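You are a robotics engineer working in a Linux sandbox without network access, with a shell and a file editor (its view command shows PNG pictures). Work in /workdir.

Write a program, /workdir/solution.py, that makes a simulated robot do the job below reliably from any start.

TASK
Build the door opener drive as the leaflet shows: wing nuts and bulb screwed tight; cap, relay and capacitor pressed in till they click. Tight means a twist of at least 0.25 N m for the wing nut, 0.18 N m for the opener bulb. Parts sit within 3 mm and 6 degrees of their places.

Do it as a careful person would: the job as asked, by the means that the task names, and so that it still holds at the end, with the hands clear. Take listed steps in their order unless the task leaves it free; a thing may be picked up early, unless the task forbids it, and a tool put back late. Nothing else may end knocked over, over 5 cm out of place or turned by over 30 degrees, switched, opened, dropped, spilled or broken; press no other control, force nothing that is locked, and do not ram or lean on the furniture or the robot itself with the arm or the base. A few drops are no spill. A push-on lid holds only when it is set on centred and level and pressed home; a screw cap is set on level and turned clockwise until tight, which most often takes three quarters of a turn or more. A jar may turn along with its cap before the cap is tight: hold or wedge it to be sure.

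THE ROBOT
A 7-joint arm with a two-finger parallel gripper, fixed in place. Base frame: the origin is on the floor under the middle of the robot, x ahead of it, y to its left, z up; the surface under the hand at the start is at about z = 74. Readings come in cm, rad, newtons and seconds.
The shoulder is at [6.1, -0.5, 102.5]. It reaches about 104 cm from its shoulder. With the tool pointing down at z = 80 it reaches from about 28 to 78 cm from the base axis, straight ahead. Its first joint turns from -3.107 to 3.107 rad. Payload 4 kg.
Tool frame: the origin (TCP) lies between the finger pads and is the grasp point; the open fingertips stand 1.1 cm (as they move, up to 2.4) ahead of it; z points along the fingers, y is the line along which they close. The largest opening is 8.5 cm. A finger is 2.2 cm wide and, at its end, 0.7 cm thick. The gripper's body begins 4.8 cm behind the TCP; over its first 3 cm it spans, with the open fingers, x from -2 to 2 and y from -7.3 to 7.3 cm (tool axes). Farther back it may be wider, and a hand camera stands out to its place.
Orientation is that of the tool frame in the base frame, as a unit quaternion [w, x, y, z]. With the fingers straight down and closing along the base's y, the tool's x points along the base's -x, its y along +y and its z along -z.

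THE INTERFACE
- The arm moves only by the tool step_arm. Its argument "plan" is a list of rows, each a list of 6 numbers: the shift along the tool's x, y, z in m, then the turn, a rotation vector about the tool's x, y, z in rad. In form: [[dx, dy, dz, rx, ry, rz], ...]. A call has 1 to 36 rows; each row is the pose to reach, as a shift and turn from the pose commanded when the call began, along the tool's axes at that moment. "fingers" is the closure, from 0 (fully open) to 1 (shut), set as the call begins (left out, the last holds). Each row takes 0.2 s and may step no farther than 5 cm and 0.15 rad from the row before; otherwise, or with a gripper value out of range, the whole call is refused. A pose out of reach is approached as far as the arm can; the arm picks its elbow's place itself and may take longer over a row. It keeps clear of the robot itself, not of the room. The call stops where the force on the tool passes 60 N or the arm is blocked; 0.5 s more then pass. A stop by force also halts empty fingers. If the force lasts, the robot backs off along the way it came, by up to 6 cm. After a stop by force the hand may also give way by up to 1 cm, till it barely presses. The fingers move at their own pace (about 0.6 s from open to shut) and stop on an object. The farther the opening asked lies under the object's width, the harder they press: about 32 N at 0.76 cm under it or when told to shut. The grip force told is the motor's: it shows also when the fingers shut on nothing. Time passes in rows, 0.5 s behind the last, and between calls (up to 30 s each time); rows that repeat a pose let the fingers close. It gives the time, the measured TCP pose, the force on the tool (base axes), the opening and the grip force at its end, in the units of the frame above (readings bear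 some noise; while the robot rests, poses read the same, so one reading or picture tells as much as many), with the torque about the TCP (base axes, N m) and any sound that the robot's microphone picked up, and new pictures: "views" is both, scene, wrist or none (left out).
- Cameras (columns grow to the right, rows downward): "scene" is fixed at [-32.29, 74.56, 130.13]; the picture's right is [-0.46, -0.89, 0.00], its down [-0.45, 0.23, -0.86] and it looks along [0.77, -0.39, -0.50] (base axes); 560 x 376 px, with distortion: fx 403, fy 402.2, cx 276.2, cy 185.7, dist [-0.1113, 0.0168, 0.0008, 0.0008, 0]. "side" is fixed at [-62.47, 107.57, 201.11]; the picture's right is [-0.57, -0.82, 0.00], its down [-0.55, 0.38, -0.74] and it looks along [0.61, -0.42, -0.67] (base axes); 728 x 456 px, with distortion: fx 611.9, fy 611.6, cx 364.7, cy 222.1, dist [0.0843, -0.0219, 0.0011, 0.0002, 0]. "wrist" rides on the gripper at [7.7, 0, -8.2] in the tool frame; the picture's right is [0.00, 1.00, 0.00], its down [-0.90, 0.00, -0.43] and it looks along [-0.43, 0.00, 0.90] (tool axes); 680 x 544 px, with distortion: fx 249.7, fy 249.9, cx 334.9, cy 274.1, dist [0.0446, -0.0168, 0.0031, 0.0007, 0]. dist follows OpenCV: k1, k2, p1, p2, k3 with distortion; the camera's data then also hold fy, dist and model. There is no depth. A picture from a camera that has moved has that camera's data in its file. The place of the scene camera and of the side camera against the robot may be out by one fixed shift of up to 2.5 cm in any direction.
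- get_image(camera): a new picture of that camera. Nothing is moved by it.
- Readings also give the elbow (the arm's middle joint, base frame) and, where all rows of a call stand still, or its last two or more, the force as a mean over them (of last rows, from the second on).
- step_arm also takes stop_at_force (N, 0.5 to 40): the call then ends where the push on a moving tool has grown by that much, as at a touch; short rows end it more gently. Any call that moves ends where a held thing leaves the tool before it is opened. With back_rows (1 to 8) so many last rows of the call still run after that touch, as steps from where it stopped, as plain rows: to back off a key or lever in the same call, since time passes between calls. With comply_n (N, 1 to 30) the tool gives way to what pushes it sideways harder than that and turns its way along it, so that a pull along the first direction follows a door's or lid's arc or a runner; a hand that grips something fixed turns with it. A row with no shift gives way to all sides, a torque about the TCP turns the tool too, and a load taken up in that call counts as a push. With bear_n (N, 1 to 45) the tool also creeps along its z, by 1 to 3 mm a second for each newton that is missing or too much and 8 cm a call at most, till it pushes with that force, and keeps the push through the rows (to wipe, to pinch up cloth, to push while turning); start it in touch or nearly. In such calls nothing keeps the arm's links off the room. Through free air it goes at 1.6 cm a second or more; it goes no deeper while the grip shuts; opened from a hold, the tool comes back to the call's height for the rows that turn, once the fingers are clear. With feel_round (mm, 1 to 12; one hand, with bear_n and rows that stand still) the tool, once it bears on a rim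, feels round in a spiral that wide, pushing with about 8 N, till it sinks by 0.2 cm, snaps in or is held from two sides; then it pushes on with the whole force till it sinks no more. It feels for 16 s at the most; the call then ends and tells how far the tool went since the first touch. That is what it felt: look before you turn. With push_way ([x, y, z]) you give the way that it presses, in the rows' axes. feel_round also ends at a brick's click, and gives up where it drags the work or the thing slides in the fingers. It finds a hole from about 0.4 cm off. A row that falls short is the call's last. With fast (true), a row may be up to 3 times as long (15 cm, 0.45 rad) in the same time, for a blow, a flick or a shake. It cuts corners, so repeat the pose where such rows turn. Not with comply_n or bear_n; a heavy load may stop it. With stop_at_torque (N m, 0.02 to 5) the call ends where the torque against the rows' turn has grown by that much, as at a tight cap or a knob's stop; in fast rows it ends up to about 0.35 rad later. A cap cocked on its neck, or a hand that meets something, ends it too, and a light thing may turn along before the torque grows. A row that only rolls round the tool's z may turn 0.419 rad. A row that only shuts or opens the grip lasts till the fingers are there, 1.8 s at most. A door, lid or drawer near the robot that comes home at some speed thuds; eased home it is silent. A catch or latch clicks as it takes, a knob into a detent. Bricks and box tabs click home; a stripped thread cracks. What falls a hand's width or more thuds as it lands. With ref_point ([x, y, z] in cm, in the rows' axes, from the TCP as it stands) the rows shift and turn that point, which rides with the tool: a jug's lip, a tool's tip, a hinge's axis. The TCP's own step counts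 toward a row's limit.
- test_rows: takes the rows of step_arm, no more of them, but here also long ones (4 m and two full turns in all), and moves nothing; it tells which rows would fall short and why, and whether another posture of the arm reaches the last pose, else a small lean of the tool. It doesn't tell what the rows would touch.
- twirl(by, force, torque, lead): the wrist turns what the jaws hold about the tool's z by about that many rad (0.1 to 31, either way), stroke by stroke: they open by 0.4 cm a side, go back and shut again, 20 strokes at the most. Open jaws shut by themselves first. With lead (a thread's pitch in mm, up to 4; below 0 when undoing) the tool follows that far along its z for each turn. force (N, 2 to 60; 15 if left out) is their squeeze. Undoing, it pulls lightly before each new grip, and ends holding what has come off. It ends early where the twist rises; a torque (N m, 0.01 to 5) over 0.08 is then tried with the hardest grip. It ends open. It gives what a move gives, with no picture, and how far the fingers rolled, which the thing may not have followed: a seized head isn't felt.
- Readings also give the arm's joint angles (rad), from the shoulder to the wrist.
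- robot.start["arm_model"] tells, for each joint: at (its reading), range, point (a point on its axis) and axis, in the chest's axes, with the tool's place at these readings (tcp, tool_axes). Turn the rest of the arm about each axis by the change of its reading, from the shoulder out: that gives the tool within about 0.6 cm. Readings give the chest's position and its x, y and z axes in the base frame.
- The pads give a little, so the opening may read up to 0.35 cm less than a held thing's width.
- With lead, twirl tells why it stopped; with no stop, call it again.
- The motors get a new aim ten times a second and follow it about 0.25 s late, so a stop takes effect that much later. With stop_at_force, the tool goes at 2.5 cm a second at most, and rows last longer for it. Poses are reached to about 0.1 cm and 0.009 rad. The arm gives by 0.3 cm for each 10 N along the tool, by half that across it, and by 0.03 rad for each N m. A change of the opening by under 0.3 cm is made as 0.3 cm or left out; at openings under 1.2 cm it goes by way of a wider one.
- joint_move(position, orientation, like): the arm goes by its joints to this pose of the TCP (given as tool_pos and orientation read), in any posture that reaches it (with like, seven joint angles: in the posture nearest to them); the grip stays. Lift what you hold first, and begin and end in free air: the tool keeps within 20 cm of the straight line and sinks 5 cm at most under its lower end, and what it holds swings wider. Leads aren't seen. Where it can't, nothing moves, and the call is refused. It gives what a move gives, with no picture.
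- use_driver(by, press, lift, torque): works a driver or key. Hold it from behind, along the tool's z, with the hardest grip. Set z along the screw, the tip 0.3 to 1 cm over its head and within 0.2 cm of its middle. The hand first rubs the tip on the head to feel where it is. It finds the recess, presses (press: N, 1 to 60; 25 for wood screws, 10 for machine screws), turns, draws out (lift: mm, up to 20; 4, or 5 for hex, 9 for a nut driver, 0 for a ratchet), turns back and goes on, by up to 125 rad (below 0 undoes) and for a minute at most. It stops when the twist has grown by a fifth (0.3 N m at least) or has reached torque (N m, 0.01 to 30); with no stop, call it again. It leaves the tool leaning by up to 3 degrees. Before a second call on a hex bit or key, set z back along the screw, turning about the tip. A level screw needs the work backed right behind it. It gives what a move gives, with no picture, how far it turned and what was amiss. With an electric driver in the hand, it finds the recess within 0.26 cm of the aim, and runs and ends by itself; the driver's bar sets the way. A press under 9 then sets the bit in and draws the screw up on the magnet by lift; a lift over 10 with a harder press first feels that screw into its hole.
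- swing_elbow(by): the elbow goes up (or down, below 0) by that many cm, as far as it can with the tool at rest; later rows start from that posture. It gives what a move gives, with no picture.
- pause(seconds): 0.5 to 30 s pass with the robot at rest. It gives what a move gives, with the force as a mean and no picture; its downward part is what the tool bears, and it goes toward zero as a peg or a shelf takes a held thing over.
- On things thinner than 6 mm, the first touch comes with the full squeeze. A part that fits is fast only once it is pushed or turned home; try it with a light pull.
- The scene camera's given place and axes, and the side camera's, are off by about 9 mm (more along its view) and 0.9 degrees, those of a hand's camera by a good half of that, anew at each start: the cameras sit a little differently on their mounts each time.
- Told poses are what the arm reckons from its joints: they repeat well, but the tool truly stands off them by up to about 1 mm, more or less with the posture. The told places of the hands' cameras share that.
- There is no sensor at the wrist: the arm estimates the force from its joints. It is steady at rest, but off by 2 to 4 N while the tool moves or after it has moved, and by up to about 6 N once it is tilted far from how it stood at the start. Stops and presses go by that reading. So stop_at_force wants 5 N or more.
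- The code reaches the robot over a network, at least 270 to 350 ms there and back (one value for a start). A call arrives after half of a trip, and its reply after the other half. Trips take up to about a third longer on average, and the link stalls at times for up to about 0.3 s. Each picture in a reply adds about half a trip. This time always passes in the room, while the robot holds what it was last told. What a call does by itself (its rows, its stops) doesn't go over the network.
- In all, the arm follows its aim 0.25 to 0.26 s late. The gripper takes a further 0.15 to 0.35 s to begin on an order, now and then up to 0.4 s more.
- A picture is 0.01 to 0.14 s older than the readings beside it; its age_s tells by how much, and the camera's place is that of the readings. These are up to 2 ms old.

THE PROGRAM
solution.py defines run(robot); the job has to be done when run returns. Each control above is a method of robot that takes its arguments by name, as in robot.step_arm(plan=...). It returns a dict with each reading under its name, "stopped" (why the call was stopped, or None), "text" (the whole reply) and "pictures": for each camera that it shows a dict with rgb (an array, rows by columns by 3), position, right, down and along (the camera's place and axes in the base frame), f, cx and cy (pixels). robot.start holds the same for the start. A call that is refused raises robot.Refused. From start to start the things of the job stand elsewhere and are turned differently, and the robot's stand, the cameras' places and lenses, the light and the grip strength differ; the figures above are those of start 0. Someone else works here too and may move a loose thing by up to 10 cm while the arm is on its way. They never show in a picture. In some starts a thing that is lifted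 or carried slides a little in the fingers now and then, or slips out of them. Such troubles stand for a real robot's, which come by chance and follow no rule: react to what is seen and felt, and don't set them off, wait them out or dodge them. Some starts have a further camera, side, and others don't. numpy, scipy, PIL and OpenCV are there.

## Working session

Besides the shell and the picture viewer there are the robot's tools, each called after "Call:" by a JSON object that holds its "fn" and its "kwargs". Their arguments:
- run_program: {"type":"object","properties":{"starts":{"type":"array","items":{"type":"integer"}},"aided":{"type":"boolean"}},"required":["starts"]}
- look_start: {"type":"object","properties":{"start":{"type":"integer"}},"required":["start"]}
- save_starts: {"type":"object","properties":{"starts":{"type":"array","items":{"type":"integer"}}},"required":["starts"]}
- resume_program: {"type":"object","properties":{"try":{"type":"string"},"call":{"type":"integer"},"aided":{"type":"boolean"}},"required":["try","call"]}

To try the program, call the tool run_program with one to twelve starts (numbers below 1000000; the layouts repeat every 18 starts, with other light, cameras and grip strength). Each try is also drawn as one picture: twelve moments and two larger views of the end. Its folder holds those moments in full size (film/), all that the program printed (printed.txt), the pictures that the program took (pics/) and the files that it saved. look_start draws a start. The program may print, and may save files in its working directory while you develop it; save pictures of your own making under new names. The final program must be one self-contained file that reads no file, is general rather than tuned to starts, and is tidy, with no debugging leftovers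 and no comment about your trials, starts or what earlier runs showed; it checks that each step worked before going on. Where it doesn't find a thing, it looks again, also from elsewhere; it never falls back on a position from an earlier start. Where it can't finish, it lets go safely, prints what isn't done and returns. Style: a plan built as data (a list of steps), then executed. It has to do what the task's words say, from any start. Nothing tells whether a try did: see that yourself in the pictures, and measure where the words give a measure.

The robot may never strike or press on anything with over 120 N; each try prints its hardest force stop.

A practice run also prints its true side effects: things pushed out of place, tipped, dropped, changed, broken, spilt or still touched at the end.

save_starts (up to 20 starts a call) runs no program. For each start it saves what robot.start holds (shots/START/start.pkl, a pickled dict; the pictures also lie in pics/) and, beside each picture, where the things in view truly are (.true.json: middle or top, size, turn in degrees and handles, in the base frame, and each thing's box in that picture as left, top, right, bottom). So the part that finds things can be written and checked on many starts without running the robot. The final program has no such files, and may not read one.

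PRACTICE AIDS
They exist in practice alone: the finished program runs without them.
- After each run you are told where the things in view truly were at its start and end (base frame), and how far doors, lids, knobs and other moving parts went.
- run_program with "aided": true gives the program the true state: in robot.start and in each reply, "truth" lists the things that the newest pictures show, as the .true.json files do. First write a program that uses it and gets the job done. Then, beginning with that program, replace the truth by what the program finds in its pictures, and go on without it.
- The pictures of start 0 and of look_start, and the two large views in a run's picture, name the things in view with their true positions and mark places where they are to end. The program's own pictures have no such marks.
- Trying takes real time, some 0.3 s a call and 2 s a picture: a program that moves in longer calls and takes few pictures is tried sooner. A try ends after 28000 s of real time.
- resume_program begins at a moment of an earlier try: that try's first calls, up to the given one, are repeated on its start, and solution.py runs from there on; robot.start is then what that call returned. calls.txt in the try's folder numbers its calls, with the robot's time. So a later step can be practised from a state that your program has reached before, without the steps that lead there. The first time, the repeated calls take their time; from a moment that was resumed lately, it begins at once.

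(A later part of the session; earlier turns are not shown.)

```bash
cd /workdir && cat src/e_search.py src/f_arm.py
```

```text
# ------------------------------------------------------------------------------------------ finding

def likeness(colours, expected):
    """From 0 to 1: how much more the colours look like the expected ones than like the table's or any."""
    table = np.array(COLOURS["table"], np.float32)
    own = (((colours - expected[..., :3]) / expected[..., 3:]) ** 2).sum(axis=-1)
    other = np.minimum((((colours - table[:3]) / table[3:]) ** 2).sum(axis=-1), 12)
    return 0.5 + 0.5 * np.tanh((other - own) / 4)


def resting(kind, up):
    """The pose of a thing that has this direction up, its middle over the origin and its lowest point at zero."""
    shape, turn = SHAPES[kind], inv(frame((0, 0, 0), up, np.cross(up, (1, 0, 0))))
    x, y, _ = moved(turn, shape.middle)
    return shift(-x, -y, -moved(turn, shape.vertices)[:, 2].min()) @ turn


def square(reach, step):
    """Level offsets on a square grid."""
    ticks = np.arange(-round(reach / step), round(reach / step) + 1) * step
    return np.array([(x, y, 0) for x in ticks for y in ticks])


def cube(reach, step):
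    """Offsets on a cubic grid."""
    return np.vstack([square(reach, step) + z * UP for z in np.unique(square(reach, step)[:, 0])])


def level_grid(place, x, y, cell=0.5):
    """Points that cover the given ranges of x and y in a frame, in rows and columns."""
    xs, ys = np.meshgrid(np.arange(*x, cell), np.arange(*y, cell))
    return moved(place, np.dstack([xs, ys, 0 * xs]))


def best_views(views, point, blockers=(), count=3):
    """The views that show the space round a point best."""
    probes = point + square(1.5, 1.5)
    worth = [view.sees(probes, blockers).mean() ** 3 * unit(view.eye - point)[2] / norm(view.eye - point) ** 2
             for view in views]
    return [views[k] for k in np.argsort(worth)[::-1][:count] if worth[k] > 0.12 * max(worth)]


def colour_match(thing, layers, offsets, blockers=()):
    """For each offset of the thing: how well its colours fill its picture and end at its outline.

    The layers map views to their colours with, as a fourth channel, the pixels that count;
    or to None, if only a view's edges are of use.
    """
    sums = np.zeros((2, 2, len(offsets))) + [[[0], [1e-3]]]
    for view, layer in layers.items():
        points, colours, area = view.surface(thing, blockers)
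        if layer is None or len(points) < 10:
            continue
        pixels = view.project(points)
        hull = cv2.convexHull(view.project(moved(thing.place, thing.shape.vertices)).astype(np.float32))[:, 0]
        hull = np.vstack([hull, hull[:1]])
        along = np.concatenate([[0], np.cumsum(norm(np.diff(hull, axis=0), axis=1))])
        ring = np.column_stack([np.interp(circle(40) / 2 / pi * along[-1], along, axis) for axis in hull.T])
        ring += unit(np.roll(ring, -1, axis=0) - np.roll(ring, 1, axis=0))[:, ::-1] * (1, -1) * (2 + 0.06 * area ** 0.5)
        nearest = norm(ring[:, None] - pixels, axis=2).argmin(axis=1)
        slides = (view.project(thing.middle + offsets) - view.project(thing.middle))[:, None]
        for k, (spots, expected) in enumerate(((pixels, colours), (ring, colours[nearest]))):
            samples = view.sample(layer, spots + slides)
            weights = samples[..., 3] * area / len(spots)
            sums[k] += (weights * likeness(samples[..., :3], expected)).sum(axis=1), 0.9 * weights.sum(axis=1) + 0.1 * area
    inside, outside = sums[:, 0] / sums[:, 1]
    return inside - 0.7 * outside


def edge_match(thing, views, blockers=()):
    """From 0 to 1: how much of the thing's outline lies on edges in the pictures."""
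    found, total = 0.0, 20.0
    for view in views:
        points, lengths, normals, signs = view.outline(thing, blockers)
        if len(points):
            offsets, strength = view.edge_offsets(view.project(points), normals, signs, 1.5)
            found += lengths @ (np.exp(-offsets ** 2 / 1.5) * strength / (strength + 4))
            total += lengths.sum()
    return found / total


def is_there(thing, view, share, blockers=()):
    """Whether the picture has the thing's colours and a share of its usual outline where it is thought to be."""
    points, colours, _ = view.surface(thing, blockers)
    return (len(points) > 0 and likeness(view.sample(view.colours, view.project(points)), colours).mean() > 0.4
            and edge_match(thing, [view], blockers) > share * KINDS[thing.kind].clarity)


def in_hand_as_seen(thing, view, pads):
    """A held thing fitted to the view. It may have slid down between the pads, whose pose is given."""
    spread, fits = BALL_IN_HAND if thing.kind == "bulb" else IN_HAND, []
    for slide in (0, 0.5, 1.0):
        seen = refine(thing.carried(shift(z=-slide)), [view], spread, pads, reaches=(7, 5, 3, 2, 1.5))
        fits.append((edge_match(seen, [view]) - 0.1 * bool(slide), seen))
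    return max(fits, key=first)[1]


def looks_of(thing, layers, blockers):
    """How well a thing's colours and outline match the views."""
    return (colour_match(thing, layers, np.zeros((1, 3)), blockers)[0] + edge_match(thing, layers, blockers)) / 2


def merit_of(thing, layers, others):
    """How well a thing matches the views, less how much of it is inside other things or the table."""
    solid = cKDTree(np.vstack([moved(other.place, other.shape.cloud) for other in others]))
    cloud = moved(thing.place, thing.shape.cloud)
    clash = solid.query(cloud[cloud[:, 2] > thing.bottom + 0.35], distance_upper_bound=0.3)[0] < 0.3
    unusual = thing.place[2, :3] @ KINDS[thing.kind].rests[0] < 0.95
    ground = TABLE_HEIGHT + sum(other.lift_at(cloud) for other in others if other.kind == "floor")
    sunk = max((ground - cloud[:, 2]).max() - 0.4, 0)
    return looks_of(thing, layers, others) - max(clash.mean() - 0.05, 0) - 0.2 * sunk - 0.03 * unusual


def best_nearby(guess, layers, offsets):
    scores = colour_match(guess, layers, offsets)
    return scores.max(), guess.carried(shift(*offsets[scores.argmax()]))


def settle(guesses, layers, others, reach, tries=3):
    """The best fit that can be had from the guesses by moving them within reach and turning them a little."""
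    traits, fits = KINDS[guesses[0].kind], []
    scored = sorted((best_nearby(guess, layers, square(reach, reach / 4)) for guess in guesses), key=first, reverse=True)
    for score, thing in scored[:tries]:
        if score < scored[0][0] - 0.15:
            break
        for fineness in (2, 4):
            step = reach / 4 / fineness
            turned = (thing.turned(turn / traits.yaws / fineness) for turn in (0, -2 * pi, 2 * pi))
            _, thing = max((best_nearby(guess, layers, square(2 * step, step)) for guess in turned), key=first)
        thing = refine(thing, layers, traits.spread, blockers=others)
        fits.append((merit_of(thing, layers, others), replace(thing, views=tuple(layers))))
    return max(fits, key=first)


def leaning_fit(thing, layers, others):
    """The best fit near a thing's pose in which it leans on something."""
    fits = []
    for guess in [thing, *(thing.turned(0.25, heading(yaw_of(thing.place) + side)) for side in circle(4))]:
        guess = guess.carried(shift(z=thing.bottom - guess.bottom))
        guess = refine(guess, layers, LOOSE, blockers=others, reaches=(9, 6, 4, 3, 2, 1.5))
        fits.append((looks_of(guess, layers, others) - 0.05, guess))
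    return max(fits, key=first)


def any_way(kind, middle):
    """A kind of thing with its middle at a point, turned in all ways that differ much."""
    upright, folds = Thing(kind, shift(*middle - SHAPES[kind].middle)), KINDS[kind].folds
    spins = circle(12)[:12 // folds] if folds in (1, 2, 4) else [0]
    return [upright.turned(spin).turned(tilt, heading(side)) for tilt in np.linspace(0, pi, 11)
            for side in circle(max(round(20 * sin(tilt)), 1)) for spin in spins]


def polished(guesses, layers, others, rounds=60):
    """The best fit that is reached from the best of some guesses by jogging it and turning it over."""
    best = max(((merit_of(guess, layers, others), guess) for guess in guesses), key=first)
    shape, chance = best[1].shape, np.random.default_rng(0)
    half = shape.box[0, 1] - shape.middle
    spread = [*(0.15 + 0.06 * half), *(0.25 / np.maximum(np.roll(half, 1), np.roll(half, 2)))]
    for flip in np.resize(pi * np.eye(6, 3, -3), (rounds, 3)):
        axes, jog = best[1].place @ shift(z=shape.middle[2]), chance.normal(0, spread)
        guess = best[1].carried(axes @ pose(jog[:3], jog[3:]) @ pose(turn=flip) @ inv(axes))
        guess = refine(guess, layers, FREE, blockers=others, reaches=(4, 2.5, 1.5))
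        best = max(best, (merit_of(guess, layers, others), guess), key=first)
    return best[0] - 0.05, replace(best[1], views=tuple(layers))


def free_guesses(kind, middle, layers, others, tries=6):
    """Rough fits round a point for a thing that may lie any way, as it does on others or against them."""
    reach, axes = 0.8 + 0.3 * SHAPES[kind].radius, np.vstack([0 * UP, np.eye(3), -np.eye(3)])
    guesses = any_way(kind, middle)
    middle = max((best_nearby(guess, layers, cube(reach, reach / 3)) for guess in guesses[::len(guesses) // 40]),
                 key=first)[1].middle
    scored = [best_nearby(guess, layers, cube(reach / 3, reach / 3)) for guess in any_way(kind, middle)]
    for _ in range(tries):
        start = thing = max(scored, key=first)[1]
        scored = [fit for fit in scored if norm(turn_of(inv(start.place) @ fit[1].place)) > 0.6]
        for fineness in (1, 1, 2, 4):
            turned, step = (thing.turned(0.16 / fineness, axis) for axis in axes), reach / 5 / fineness
            _, thing = max((best_nearby(guess, layers, cube(step, step)) for guess in turned), key=first)
        if KINDS[kind].folds in (3, 6):
            thing = best_spin(thing, layers, others)
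        yield refine(thing, layers, FREE, blockers=others, reaches=(6, 4, 3, 2, 1.5))


def best_spin(thing, views, blockers):
    """The thing spun about its own z to match best; colours alone tell little about a hexagon."""
    spun = (replace(thing, place=thing.place @ about_z(spin)) for spin in circle(72)[:72 // KINDS[thing.kind].folds])
    return max(spun, key=lambda guess: edge_match(guess, views, blockers))


def shaft_as_seen(shaft, view, blockers):
    """The upright shaft with its lean fitted to the view, and its spin told by the rim of its hexagon."""
    shaft, spins = refine(shaft, [view], STANDING, shaft.place, blockers), circle(12) / 6
    rims = (refine(Thing("shoulder", shaft.place @ about_z(spin)), [view], (0.1, 0.1, 0.02, 0, 0, 0), reaches=(3, 2, 1.5))
            for spin in spins)
    matches = np.array([edge_match(rim, [view]) for rim in rims])
    return replace(shaft, place=shaft.place @ about_z(np.angle(matches @ np.exp(6j * spins)) / 6))


def lying_at(kind, ground, rests=None):
    """The ways in which a kind of thing may rest over a point."""
    traits = KINDS[kind]
    return [Thing(kind, shift(*ground) @ about_z(yaw) @ resting(kind, up))
            for up in rests or traits.rests for yaw in traits.facings(up)]


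def as_before(thing, before):
    """A thing whose two ends look alike is taken to point the way that it did before."""
    if thing.kind in LIKE_ENDED and thing.place[:3, 2] @ before.place[:3, 2] < 0:
        return thing.turned(pi, thing.place[:3, 0])
    return thing


def most_credible(fits, doubted):
    """The best of some fits with their merits, where those that repeat doubted ones count for less."""
    def credit(merit, thing):
        return merit - 0.07 * sum(other.kind == thing.kind and norm(other.middle - thing.middle) < 1.5
                                  and other.place[:3, 2] @ thing.place[:3, 2] > 0.9 for other in doubted)
    return max(fits, key=lambda fit: credit(*fit), default=(0, None))


def likely_spots(material, size, grid, layers, count):
    """The places on a level grid where a blob of that material and size stands out most."""
    total, weight = np.zeros((2, *grid.shape[:2]), np.float32)
    for view, layer in layers.items():
        samples = view.sample(layer, view.project(grid))
        worth = samples[..., 3] * (30 / norm(grid - view.eye, axis=2)) ** 4
        total += worth * likeness(samples[..., :3], np.array(COLOURS[material], np.float32))
        weight += worth
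    sigma = size / 3 / norm(grid[0, 1] - grid[0, 0])
    evidence = total / (weight + 0.02)
    response = cv2.GaussianBlur(evidence, (0, 0), sigma) - cv2.GaussianBlur(evidence, (0, 0), 2.5 * sigma)
    spots = []
    for _ in range(count):
        cell = np.unravel_index(response.argmax(), response.shape)
        spots.append((response[cell], grid[cell]))
        response[norm(grid - grid[cell], axis=2) < max(size, 2.5)] = -1
    return spots


def search(kind, layers, others, grid, count=4):
    """Matches for a kind of thing resting somewhere on a level grid, with their merits."""
    traits, fits = KINDS[kind], []
    spots = likely_spots(traits.material, traits.size, grid + traits.height * UP, layers, count)
    for response, spot in spots:
        near = best_views(list(layers), spot, others)
        if near and response > max([0.02, *(spots[0][0] * merit for merit, _ in fits)]):
            guesses = lying_at(kind, spot - traits.height * UP)
            fits.append(settle(guesses, {view: layers[view] for view in near}, others, 0.4 + 0.45 * SHAPES[kind].radius))
    return fits


def search_aloft(kind, layers, others, grid, count=3):
    """Matches for a kind of thing that lies any way at some height over a level grid, with their merits."""
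    traits, fits = KINDS[kind], []
    spots = [spot for height in np.arange(1.0, 12, 1.3)
             for spot in likely_spots(traits.material, traits.size, grid + height * UP, layers, count)]
    while spots and len(fits) < count and max([0, *map(first, fits)]) < traits.least + 0.1:
        spot = max(spots, key=first)[1]
        spots = [other for other in spots if norm((other[1] - spot) * (1, 1, 0.5)) > 3]
        near = best_views(list(layers), spot, others) or list(layers)[:3]
        near = {view: layers[view] for view in near}
        fits.append(polished(free_guesses(kind, spot, near, others), near, others))
    return fits


def grain(view, layer):
    """Which way the edges run in the steel-coloured parts of a layer, as vectors at twice their angle."""
    dx, dy = (cv2.Sobel(view.colours[..., 0], -1, *order) / 8 for order in ((1, 0), (0, 1)))
    steel = cv2.dilate(likeness(layer[..., :3], np.array(COLOURS["steel"], np.float32)), np.ones((3, 3)))
    weight = layer[..., 3] * steel / (dx * dx + dy * dy + 0.035 ** 2)
    return cv2.GaussianBlur(np.dstack([dy * dy - dx * dx, -2 * dx * dy]) * weight[..., None], (0, 0), 3.5)


def search_shaft(layers, others, grid, count=2):
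    """Matches for the shaft with one end on a level grid, told by the run of its long edges, with their merits."""
    grains, feet = {view: grain(view, layer) for view, layer in layers.items()}, grid.reshape(-1, 3)
    guesses, fits = [], []
    for tilt in np.linspace(0, pi / 2, 16):
        for side in circle(max(round(60 * sin(tilt)), 1)):
            lean = shift(z=0.6 * sin(tilt)) @ about_z(side) @ about_y(tilt)
            points, scores = feet + moved(lean, np.linspace(UP, 11 * UP, 6))[:, None], 0
            for view, image in grains.items():
                pixels = view.project(points)
                u, v = (pixels[-1] - pixels[0]).T
                along, slant = view.sample(image, pixels).mean(axis=0).T
                scores += (along * (u * u - v * v) + slant * 2 * u * v) / (u * u + v * v + 20 ** 2)
            guesses.append((scores.max(), Thing("shaft", shift(*feet[scores.argmax()]) @ lean)))
    for _, guess in sorted(guesses, key=first, reverse=True):
        if len(fits) < count and all(norm(guess.middle - fit.middle) > 2 for _, fit in fits):
            fits.append(polished([guess], layers, others, 100))
    return fits


def band(x, y, width):
    """Four rectangles that line the rectangle from the origin to (+-x, +-y), inside it if the width is negative."""
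    return [((-x, x), (y, y + width)), ((-x, x), (-y, -y - width)), ((x, x + width), (-y, y)), ((-x, -x - width), (-y, y))]


# The big things stand out as cool rectangles beside warm ones, the table top being the warm colour.
PATTERNS = {
    "chassis": (band(16.5, 9.5, -5), band(16.5, 9.5, 3)),
    "table": ([((-70, 70), (-3, 0)), ((-74, -70), (0, 40)), ((70, 74), (0, 40))],
              [((-70, 70), (0, 3)), ((-70, -66), (0, 40)), ((66, 70), (0, 40))]),
    "leaflet": ([((-21, 21), (0, 3))], [((-21, 21), (-2.5, 0)), ((-25, -21), (-1, 2)), ((21, 25), (-1, 2))]),
}


def pattern_scores(kind, views, blockers, grid, yaws):
    """How strongly a kind's pattern shows at each yaw (against the grid's rows) and cell of a level grid."""
    moments, cell = np.zeros(grid.shape, np.float32), norm(grid[0, 1] - grid[0, 0])
    for view in views:
        warmth, seen = np.moveaxis(view.sample(np.dstack([view.colours[..., 1], view.cover(blockers)]), view.project(grid)), -1, 0)
        moments += (seen * (40 / norm(grid - view.eye, axis=2)) ** 4)[..., None] * warmth[..., None] ** np.arange(3)
    moments /= moments[..., :1] + 1e-4
    half = int(abs(np.vstack(PATTERNS[kind])).max() * 1.2 / cell)
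    scores = []
    for yaw in yaws:
        shares, means, spreads = [], [], []
        for rectangles in PATTERNS[kind]:
            kernel = np.zeros((2 * half + 1, 2 * half + 1), np.float32)
            for (x0, x1), (y0, y1) in rectangles:
                outline = moved(about_z(yaw), [(x0, y0, 0), (x1, y0, 0), (x1, y1, 0), (x0, y1, 0)])[:, :2] / cell + half
                cv2.fillConvexPoly(kernel, outline.round().astype(np.int32), 1)
            share, total, squares = cv2.split(cv2.filter2D(moments, -1, kernel / kernel.sum(), borderType=cv2.BORDER_CONSTANT))
            shares.append(np.maximum(share, 1e-3))
            means.append(total / shares[-1])
            spreads.append(np.maximum(squares / shares[-1] - means[-1] ** 2, 0))
        scores.append((means[1] - means[0]) / np.sqrt(sum(spreads) + 0.01) * np.minimum(*shares))
    return np.array(scores)


def best_cell(scores, grid, yaws):
    turn, row, column = np.unravel_index(scores.argmax(), scores.shape)
    return frame(grid[row, column], UP, grid[1, 0] - grid[0, 0]) @ about_z(yaws[turn])


# ------------------------------------------------------------------------------------------ moving

class Arm:
    """Sends moves and keeps the latest reading. Moves are reckoned from the measured pose."""

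    def __init__(self, robot):
        self.robot = robot
        self.clicked = False  # whether a click has been heard since this was last reset
        self.read(robot.start)

    def read(self, reading):
        w, x, y, z = reading["orientation"]
        self.reading = reading
        self.tool = pose(reading["tool_pos"], Rotation.from_quat([x, y, z, w]).as_rotvec())
        self.joints = np.array(reading["joint angles"])
        self.opening = min(reading["width"], FULL_OPENING)
        self.stopped = reading.get("stopped")
        self.clicked |= bool(re.search(r"heard:.*(snap|click)", reading.get("text", "")))
        if "left the tool" in (self.stopped or ""):
            raise Setback("the part has slipped out of the fingers")

    def rows(self, poses, **options):
        """Follows the poses; returns True if a stop ended the move."""
        for done in range(0, len(poses), 36):
            start = poses[done - 1] if done else self.tool
            steps = [inv(start) @ place for place in poses[done:done + 36]]
            plan = [[*map(float, step[:3, 3] / 100), *map(float, turn_of(step))] for step in steps]
            try:
                self.read(self.robot.step_arm(plan=plan, **options))
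            except self.robot.Refused as refusal:
                raise Setback(f"a move was refused: {refusal}") from refusal
            if self.stopped:
                return True
        return False

    def line(self, goal, step=3.0, turn=0.1, **options):
        """Goes straight to a pose, in rows of at most the given length and turn."""
        change = inv(self.tool) @ goal
        offset, spin = change[:3, 3], turn_of(change)
        count = int(max(norm(offset) / step, norm(spin) / turn)) + 1
        return self.rows([self.tool @ pose(offset * k / count, spin * k / count)
                          for k in range(1, count + 1)], **options)

    def jaws(self, opening):
        self.rows([self.tool], fingers=float(np.clip(1 - opening / FULL_OPENING, 0, 1)))

    def roll(self, angle, advance=0.0, **options):
        """Turns about the tool's z, clockwise as the hand sees it, while advancing along it."""
        count = int(abs(angle) / 0.3) + 1
        return self.rows([self.tool @ pose(advance * k / count * UP, angle * k / count * UP)
                          for k in range(1, count + 1)], **options)

    def swing(self, joints, splits=3):
        """Goes along the straight line in joint space, in shorter hops where a long one is refused."""
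        goal = tool_poses(joints)[0]
        x, y, z, w = Rotation.from_matrix(goal[:3, :3]).as_quat().tolist()
        try:
            self.read(self.robot.joint_move(position=goal[:3, 3].tolist(), orientation=[w, x, y, z],
                                            like=joints.tolist()))
        except self.robot.Refused as refusal:
            if splits:
                self.swing((self.joints + joints) / 2, splits - 1)
                self.swing(joints, splits - 1)
            elif distance(self.tool, goal) < 12 and norm(turn_of(inv(self.tool) @ goal)) < 0.8:
                self.line(goal)
            else:
                raise Setback("the arm cannot get there") from refusal
        if self.stopped:
            raise Setback(f"the arm was stopped on its way: {self.stopped}")
```

```bash
cd /workdir && cat src/g_room.py src/h_grasp.py
```

```text
# ----------------------------------------------------------------------------------- keeping clear

FINGER_MARGIN, BODY_MARGIN, TRAVEL_MARGIN = 0.12, 0.45, 1.3


class Obstacles:
    """The table, the robot's own stand and some things, to keep the hand clear of."""

    def __init__(self, table, things, leeway=0.0):
        self.onto_table = inv(table.place)
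        self.floors = [thing for thing in things if thing.kind == "floor"]
        self.leeway = leeway  # by how much the margins may be cut
        clouds = [moved(table.place, [(x, 0, 0) for x in np.arange(-70, 70, 0.7)])]
        for thing in things:
            cloud = moved(thing.place, thing.shape.cloud)
            clouds.append(cloud - 0.8 * thing.place[:3, 1] + 0.5 * UP if thing.kind == "leaflet" else cloud)
        self.points = np.vstack(clouds).astype(np.float32)

    @cached_property
    def tree(self):
        return cKDTree(self.points)

    def lift_at(self, points):
        """How much higher than the table the ground is under some points."""
        return sum(floor.lift_at(points) for floor in self.floors)

    def block(self, tools, opening):
        """A quick test of many tool poses: in which of them a fingertip is plainly in an obstacle."""
        probes = [(x, side * (opening / 2 + 0.375), fingertip(opening) - back, 1)
                  for x in (-0.7, 0, 0.7) for side in (-1, 1) for back in (0.375, 1.1)]
        points = np.einsum("nij,kj->nki", tools[:, :3], probes)
        return np.isfinite(self.tree.query(points, distance_upper_bound=0.49 - self.leeway)[0]).any(axis=1)

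    def gaps(self, place, boxes):
        """For boxes given in a frame, the distance of each from the nearest obstacle, up to 4 cm."""
        points = moved(inv(place), self.points)
        near = ((points > boxes.min(axis=(0, 1)) - 4) & (points < boxes.max(axis=(0, 1)) + 4)).all(axis=1)
        tips = moved(place, corners(boxes))
        _, inward, height = np.moveaxis(moved(self.onto_table, tips), -1, 0)
        height -= self.lift_at(tips)
        own_foot = norm(tips[..., :2], axis=-1) < np.where((height < 8) | (tips[..., 0] < 0), 23, 12)
        return np.minimum(np.minimum(box_gaps(boxes, points[near]), 4),
                          np.where(own_foot, -1, np.maximum(height, -inward)).min(axis=1))

    def slack(self, tool, opening, load=None):
        """How much more room the hand, and a load given in the tool's frame, have than they need."""
        gaps = self.gaps(tool, hand_boxes(opening))
        slack = min(gaps[:4].min() - FINGER_MARGIN, gaps[4:].min() - BODY_MARGIN)
        if load:
            slack = min(slack, self.gaps(tool @ load.place, load.shape.box)[0])
        return slack + self.leeway

    def clear(self, tools, opening, load=None, margin=0.0):
        return all(self.slack(tool, opening, load) > margin for tool in tools)


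def between(start, goal, count):
    """Evenly spaced poses on the straight way to the goal, which is the last of them."""
    change = inv(start) @ goal
    return [start @ pose(change[:3, 3] * k / count, turn_of(change) * k / count) for k in range(1, count + 1)]


def nearest_posture(tool, joints):
    options = postures(tool, [*SWIVELS, joints[2]])
    return min(options, key=lambda option: abs(option - joints).sum(), default=None)


def sweep(leave, arrive):
    """Tool poses on the straight way between two postures, in an order that samples all of it early."""
    count = int((abs(arrive - leave) @ (8, 8, 4, 6, 3, 4, 2)) * 3) + 3
    shares = np.linspace(0, 1, count)[np.argsort(np.arange(count) * 0.618 % 1), None]
    return tool_poses(leave + (arrive - leave) * shares)


def route(obstacles, start, joints, goal, like, opening, load):
    """A clear way between two poses: how far to rise first, and the postures to swing through before coming down.

    Where no straight swing is clear, the upper arm is raised halfway.
    """
    rises = sorted(itertools.product((0, 3, 6, 10, 15, 22), repeat=2), key=lambda pair: pair[0] + 1.1 * pair[1])
    for hump, (first_rise, last_rise) in itertools.product((0, 0.4, 0.8, 1.2), rises):
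        top = within_reach(shift(z=first_rise) @ start) if first_rise else start
        over = within_reach(shift(z=last_rise) @ goal) if last_rise else goal
        leave, arrive = nearest_posture(top, joints) if first_rise else joints, nearest_posture(over, like)
        if leave is None or arrive is None:
            continue
        way = [(leave + arrive) / 2 - hump * np.eye(7)[1], arrive] if hump else [arrive]
        if (all(obstacles.clear(sweep(*leg), opening, load, TRAVEL_MARGIN) for leg in zip([leave, *way], way))
                and obstacles.clear(between(over, goal, last_rise // 2), opening, load)
                and obstacles.clear(between(start, top, first_rise // 2)[1:], opening, load, -0.3)):
            return top if first_rise else None, way
    raise Setback("there is no clear way")


# --------------------------------------------------------------------------------- choosing a grasp

PAD = 1.1  # half a finger's width
HOVER = 6.5  # how far off the hand waits before it goes to a thing
LINE_OF_SIGHT = unit(np.array([-7.7, 0.0, 9.2]))  # from the wrist camera to the fingertips
LET_FALL = 0.15  # how far over the table a thing may be let go
SHUT = 0.07  # an opening that tells of empty fingers
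SPARES = (0.7, 1.2, 2.0)  # by how much the open jaws may be wider than the thing


@dataclass
class Stance:
    """The hand at a thing: the poses of both, the posture and opening to come with, and what it all costs."""
    cost: float
    place: np.ndarray
    tool: np.ndarray
    joints: np.ndarray
    opening: float


@dataclass
class Transfer:
    """A thing's way from one site to another in a single grasp."""
    grip: Grip
    pick: Stance
    put: Stance | None  # none if it is only to be put down wherever there is room
    cost: float
    to_seat: bool


@cache
def grasps(kind, grip):
    """The tool's poses in the thing's frame and their costs: for each way to close and lean, several depths and sides."""
    folds = 1 if grip.turned[0] else KINDS[kind].folds or grip.sides
    depths = [*np.linspace(grip.depth, 0 if grip.depth < 0.6 else 0.15, 5), grip.depth + 0.3]
    fingers, body = np.split(hand_boxes(grip.width), [4])
    fingers[0::2, 1, 1], fingers[1::2, 0, 1] = 9, -9
    poses, costs = [], []
    for turn, pitch in itertools.product(circle(grip.sides)[:grip.sides // folds], circle(48)):
        axes = pose((0, 0, grip.height), grip.turned) @ about_z(turn) @ about_y(pi + pitch)
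        cloud = moved(inv(axes), SHAPES[kind].cloud)
        end_on = 25 * max(abs(axes[2, :3] @ LINE_OF_SIGHT) - 0.85, 0) * (SHAPES[kind].box[0, 1, 2] > 5)
        jutting = cloud[abs(cloud[:, 1]) > grip.width / 2 + 0.12]
        for depth, side in itertools.product(depths, grip.slide * np.array([0, -0.5, 0.5, -1, 1])):
            offset = np.array([side, 0, depth - fingertip(grip.width)])
            fits = (box_gaps(fingers + offset, jutting).min() > 0.17
                    and box_gaps(body[:5] + offset, cloud[::3]).min() > 0)
            poses.append(axes @ shift(*offset))
            costs.append(1.5 * abs(depth / grip.depth - 1) + 0.9 * abs(side) + end_on if fits else np.inf)
    return np.array(poses).reshape(-1, 4, 4), np.array(costs)


def rough_grasps(thing):
    """Grasps from above that bring a thing's outermost points onto the pads, however it lies.

    Yields the cost, the grip and the tool's pose in the thing's frame. The jaws may turn the thing as they close.
    """
    tilts = [0 * UP, *(lean * heading(side) for lean in (0.3, 0.6) for side in circle(8))]
    ways = [inv(thing.place) @ pose(thing.middle, tilt) @ about_z(turn) @ about_y(pi)
            for tilt, turn in itertools.product(tilts, circle(12) / 2)]
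    ways += [pose(thing.shape.middle, turn) for turn in Rotation.create_group("O").as_rotvec()]
    scale = max(thing.shape.radius / 3, 1)
    for axes in (axes for axes in ways if thing.place[2] @ axes[:, 2] < -0.5):
        cloud = moved(inv(axes), thing.shape.cloud)
        tips = np.arange(cloud[:, 2].min() + 0.5, 1.1, 0.2 * scale)
        for side, tip in itertools.product(np.linspace(-scale, scale, 5), tips):
            beyond = np.maximum(abs(cloud[:, 0] - side) - PAD, cloud[:, 2] - tip)
            padded, nearby = cloud[beyond < -0.22], cloud[beyond < 0.35, 1]
            if len(padded) < 12 or np.ptp(nearby) > min(np.ptp(padded[:, 1]) + 0.22, FULL_OPENING - SPARES[0]):
                continue
            one, other = (padded[way * padded[:, 1] > (way * padded[:, 1]).max() - 0.08].mean(axis=0) for way in (-1, 1))
            width, contact = np.ptp(nearby), (one + other) / 2
            askew = norm((one - other) * (1, 0, 1.5)) / max(width, 1)
            if askew < 0.75:
                cost = 4 * askew + 3 * max(0.6 + contact[2] - tip, 0) + abs(contact[0] - side) + 0.5 * norm(contact[::2])
                for flip in (0, pi):
                    yield (cost, Grip(width, 0, 0, play=width - SHUT),
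                           axes @ shift(side, contact[1], tip - fingertip(width)) @ about_z(flip))


def hover_over(tool):
    """Where the hand waits and looks before it goes to a pose."""
    return within_reach(shift(*HOVER * unit(UP - tool[:3, 2])) @ tool, 71.5)


def opening_for(grip, spare):
    return min(max(grip.width, 1.2) + spare, FULL_OPENING)


class Site:
    """A pose at which a thing is to be picked up or put down, and the ways in which the hand can be there."""

    def __init__(self, kind, place, obstacles, most_lean=100, rise=None, screwed=False, near=None, shunned=(), spins=0):
        spins = spins or (24 if screwed else KINDS[kind].folds or 24)
        self.places = np.array([place @ about_z(spin) for spin in circle(spins)])
        self.kind, self.obstacles, self.most_lean = kind, obstacles, radians(most_lean)
        self.rise = rise  # of the way in, where that has to be vertical
        self.screwed = screwed  # whether the wrist should have room to turn clockwise
        self.near = near  # a posture to stay near to
        self.shunned = shunned  # tool poses that have been tried in vain
        self.least_costs = cache(lambda grip: self.rough_costs(grip, grasps(kind, grip)[0]).min(axis=0))
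        self.stance_of = cache(lambda grip, index: self.stance(grip, grasps(kind, grip)[0][index]))

    def rough_costs(self, grip, poses):
        """What each grasp costs at least, for each way of turning the thing; infinite where it is plainly no good."""
        tools = self.places[:, None] @ poses
        across, sideways, along, height = np.moveaxis(self.obstacles.onto_table[2] @ tools, -1, 0)
        lean = np.arccos(np.clip(-along, -1, 1))
        tips = height + along * fingertip(grip.width) - PAD * abs(across) - (grip.width / 2 + 1.1) * abs(sideways)
        reach = norm(tools[..., :3, 3] - HAND_LENGTH * tools[..., :3, 2] - SHOULDER, axis=-1)
        tips -= self.obstacles.lift_at(tools[..., :3, 3])
        fine = (lean < self.most_lean + 0.01) & (tips > 0.17) & (abs(sideways) < 0.55) & (reach < 71.8) & (reach > 27)
        fine &= (lean < 1.2) | (height > 7) | (self.obstacles.onto_table[1] @ tools @ (0, 0, -6, 1) < 0)
        costs = 1.7 * lean * (1 + lean) + 4 * abs(sideways) + 0.3 * np.maximum(reach - 68, 0)
        failures = np.zeros(costs.shape)
        for tool in self.shunned:
            across, sideways, along = np.moveaxis((tools * tool)[..., :3, :3].sum(axis=-2), -1, 0)
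            alike = (norm((tools - tool)[..., :3, 3], axis=-1) < 2) & (abs(sideways) > 0.95) & (along > 0.93)
            failures += alike * (1 + 0.3 * (across > 0))
        fine &= failures < 2
        fine[fine] = ~self.obstacles.block(tools[fine], opening_for(grip, SPARES[0]))
        return np.where(fine, costs + 3 * failures, np.inf)

    def offers(self, grips):
        """Whether the hand can be here with any of the grips."""
        totals = {grip: grasps(self.kind, grip)[1] + self.least_costs(grip) for grip in grips}
        return any(self.stance_of(grip, index) for grip, costs in totals.items()
                   for index in np.argsort(costs)[:np.isfinite(costs).sum()])

    def stance(self, grip, grasp):
        """The best way for the hand to be here with a grasp, or None."""
        rough, best = self.rough_costs(grip, grasp[None])[:, 0], None
        for spin in np.argsort(rough)[:np.isfinite(rough).sum()]:
            tool = self.places[spin] @ grasp
            joints = postures(tool)
            costs = rough[spin] + strain(joints) + 0.5 * self.screwed * np.maximum(0.6 - joints[:, 6], 0)
            if self.near is not None:
                costs += 0.25 * abs(joints - self.near).sum(axis=1)
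            for spare in SPARES if costs.min(initial=np.inf) < (best.cost if best else np.inf) else ():
                cost, opening = costs.min() + 0.5 * (SPARES[-1] - spare), opening_for(grip, spare)
                if not self.approachable(tool, joints[costs.argmin()], opening):
                    break
                if not best or cost < best.cost:
                    best = Stance(cost, self.places[spin], tool, joints[costs.argmin()], opening)
        return best

    def approachable(self, tool, joints, opening):
        above = hover_over(tool) if self.rise is None else shift(z=self.rise) @ tool
        if norm(wrist_of(above)) > 72 or not self.obstacles.clear([tool, *between(tool, above, 4)], opening):
            return False
        posture = nearest_posture(above, joints)
        return posture is not None and abs(posture - joints).max() < 1.2


def transfer(grips, source, target, budget=np.inf):
    """The best way to carry a thing from one site to another in a single grasp, or None."""
    best = None
    for grip in grips:
        costs, puts = grasps(source.kind, grip)[1], target.least_costs(grip)
        bounds = costs + source.least_costs(grip) + puts
        for index in np.argsort(bounds):
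            if bounds[index] >= budget:
                break
            pick = source.stance_of(grip, index)
            put = pick and costs[index] + pick.cost + puts[index] < budget and target.stance_of(grip, index)
            if put and costs[index] + pick.cost + put.cost < budget:
                best = Transfer(grip, pick, put, costs[index] + pick.cost + put.cost, target.rise is not None)
                budget = best.cost - 0.1
    return best


def rough_transfer(thing, source):
    """The best way to lift a thing out of where it lies askew or hemmed in, or None."""
    best = None
    for cost, grip, grasp in sorted(rough_grasps(thing), key=first):
        if best and cost + 1 > best.cost:
            break
        pick = source.stance(grip, grasp)
        if pick and (not best or cost + pick.cost < best.cost):
            best = Transfer(grip, pick, None, cost + pick.cost, False)
    return best


def free_spots(table, obstacles, radius, near):
    """Places on the table with room round them, the handiest first."""
    grid = level_grid(table.place, (-60, 60), (radius + 4, 45), 2.5).reshape(-1, 3)
    inner = obstacles.points[moved(obstacles.onto_table, obstacles.points)[:, 1] > 0.1]
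    room = cKDTree(inner[:, :2]).query(grid[:, :2])[0] - radius
    out = norm((grid - SHOULDER)[:, :2], axis=1)
    awkward = 0.5 * abs(out - 52) + 0.1 * norm(grid - near, axis=1) - np.minimum(room, 7)
    spots = []
    for spot in grid[room > 2][np.argsort(awkward[room > 2])]:
        if all(norm(spot - other) > 7 for other in spots):
            spots.append(spot)
    return spots[:8]


def resting_places(thing, table, obstacles):
    """Groups of free poses in which a thing may be let go on the table, the most nearly upright first."""
    traits = KINDS[thing.kind]
    rests = {*traits.rests[:traits.steady], *tipped(*traits.rights)}
    spots = free_spots(table, obstacles, thing.shape.radius, thing.middle)
    for up, spot in itertools.product(sorted(rests, key=lambda up: -up[2]), spots):
        yield [shift(*spot) @ about_z(yaw) @ resting(thing.kind, up) for yaw in traits.facings(up)[::2]]


def settled(thing):
    """A thing as it comes to rest when it is let go just over the table."""
    if tilt_of(thing.place) > 0.7:
        return thing.carried(shift(z=TABLE_HEIGHT - thing.bottom))
    upright = shift(*thing.middle[:2], TABLE_HEIGHT) @ resting(thing.kind, UP)
    return replace(thing, place=spun_like(upright, thing.place))


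def awkwardness(thing):
    """Grows as a thing lies more tilted, farther out, and with its top turned away from the robot."""
    outward = (thing.middle - SHOULDER)[:2]
    return tilt_of(thing.place) + 0.2 * unit(outward) @ thing.place[:2, 2] + 0.04 * max(norm(outward) - 65, 0)


def waystations(thing, table, obstacles):
    """Groups of poses in which a thing might be put down to be taken anew, the best group first."""
    if thing.kind == "board":
        # Lying flat, it can be taken the way that it is fitted only from beyond the table's edge.
        flat = resting(thing.kind, max(KINDS[thing.kind].rests[:2], key=lambda up: thing.place[2, :3] @ up))
        outward = about_z(-pi / 2 - np.arctan2(flat[1, 2], flat[0, 2])) @ flat
        for turns in ((0,), (-20, 20), (-40, 40)):
            yield [table.place @ shift(x, 5.3 + abs(turn) / 40) @ about_z(radians(turn)) @ outward
                   for x in range(-60, 61, 5) for turn in turns]
    yield from (group for group in resting_places(thing, table, obstacles) if group[0][2, 2] > thing.place[2, 2] - 0.2)


def plan_transfer(thing, source, seat, table, fussy):
    """The next carry on a thing's way to its seat, or None. A fussy plan avoids an awkward direct one."""
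    traits, obstacles = KINDS[thing.kind], source.obstacles
    if not source.offers(traits.grips + traits.other_grips):
        return None
    direct = transfer(traits.grips, source, seat)
    if direct and (direct.cost < 7 or not fussy):
        return direct
    halfway = None
    for group in waystations(thing, table, obstacles):
        best, budget = None, direct.cost + 3 if direct else np.inf
        for there in sorted((Thing(thing.kind, place) for place in group), key=awkwardness):
            if box_gaps(thing.shape.box, moved(inv(there.place), obstacles.points))[0] < 0.8:
                continue
            station = Site(thing.kind, shift(z=LET_FALL) @ there.place, obstacles, 62)
            onward = transfer(traits.grips, Site(thing.kind, settled(there).place, obstacles), seat, budget)
            nearer = awkwardness(there) < awkwardness(thing) - 0.1
            if onward or (nearer and not halfway and not direct):
                carry = transfer(traits.grips + traits.other_grips, source, station,
                                 budget - onward.cost if onward else np.inf)
                if carry and onward:
                    best, budget = carry, carry.cost + onward.cost - 0.1
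                halfway = halfway or carry
        if best:
            return best
    return direct or halfway
```

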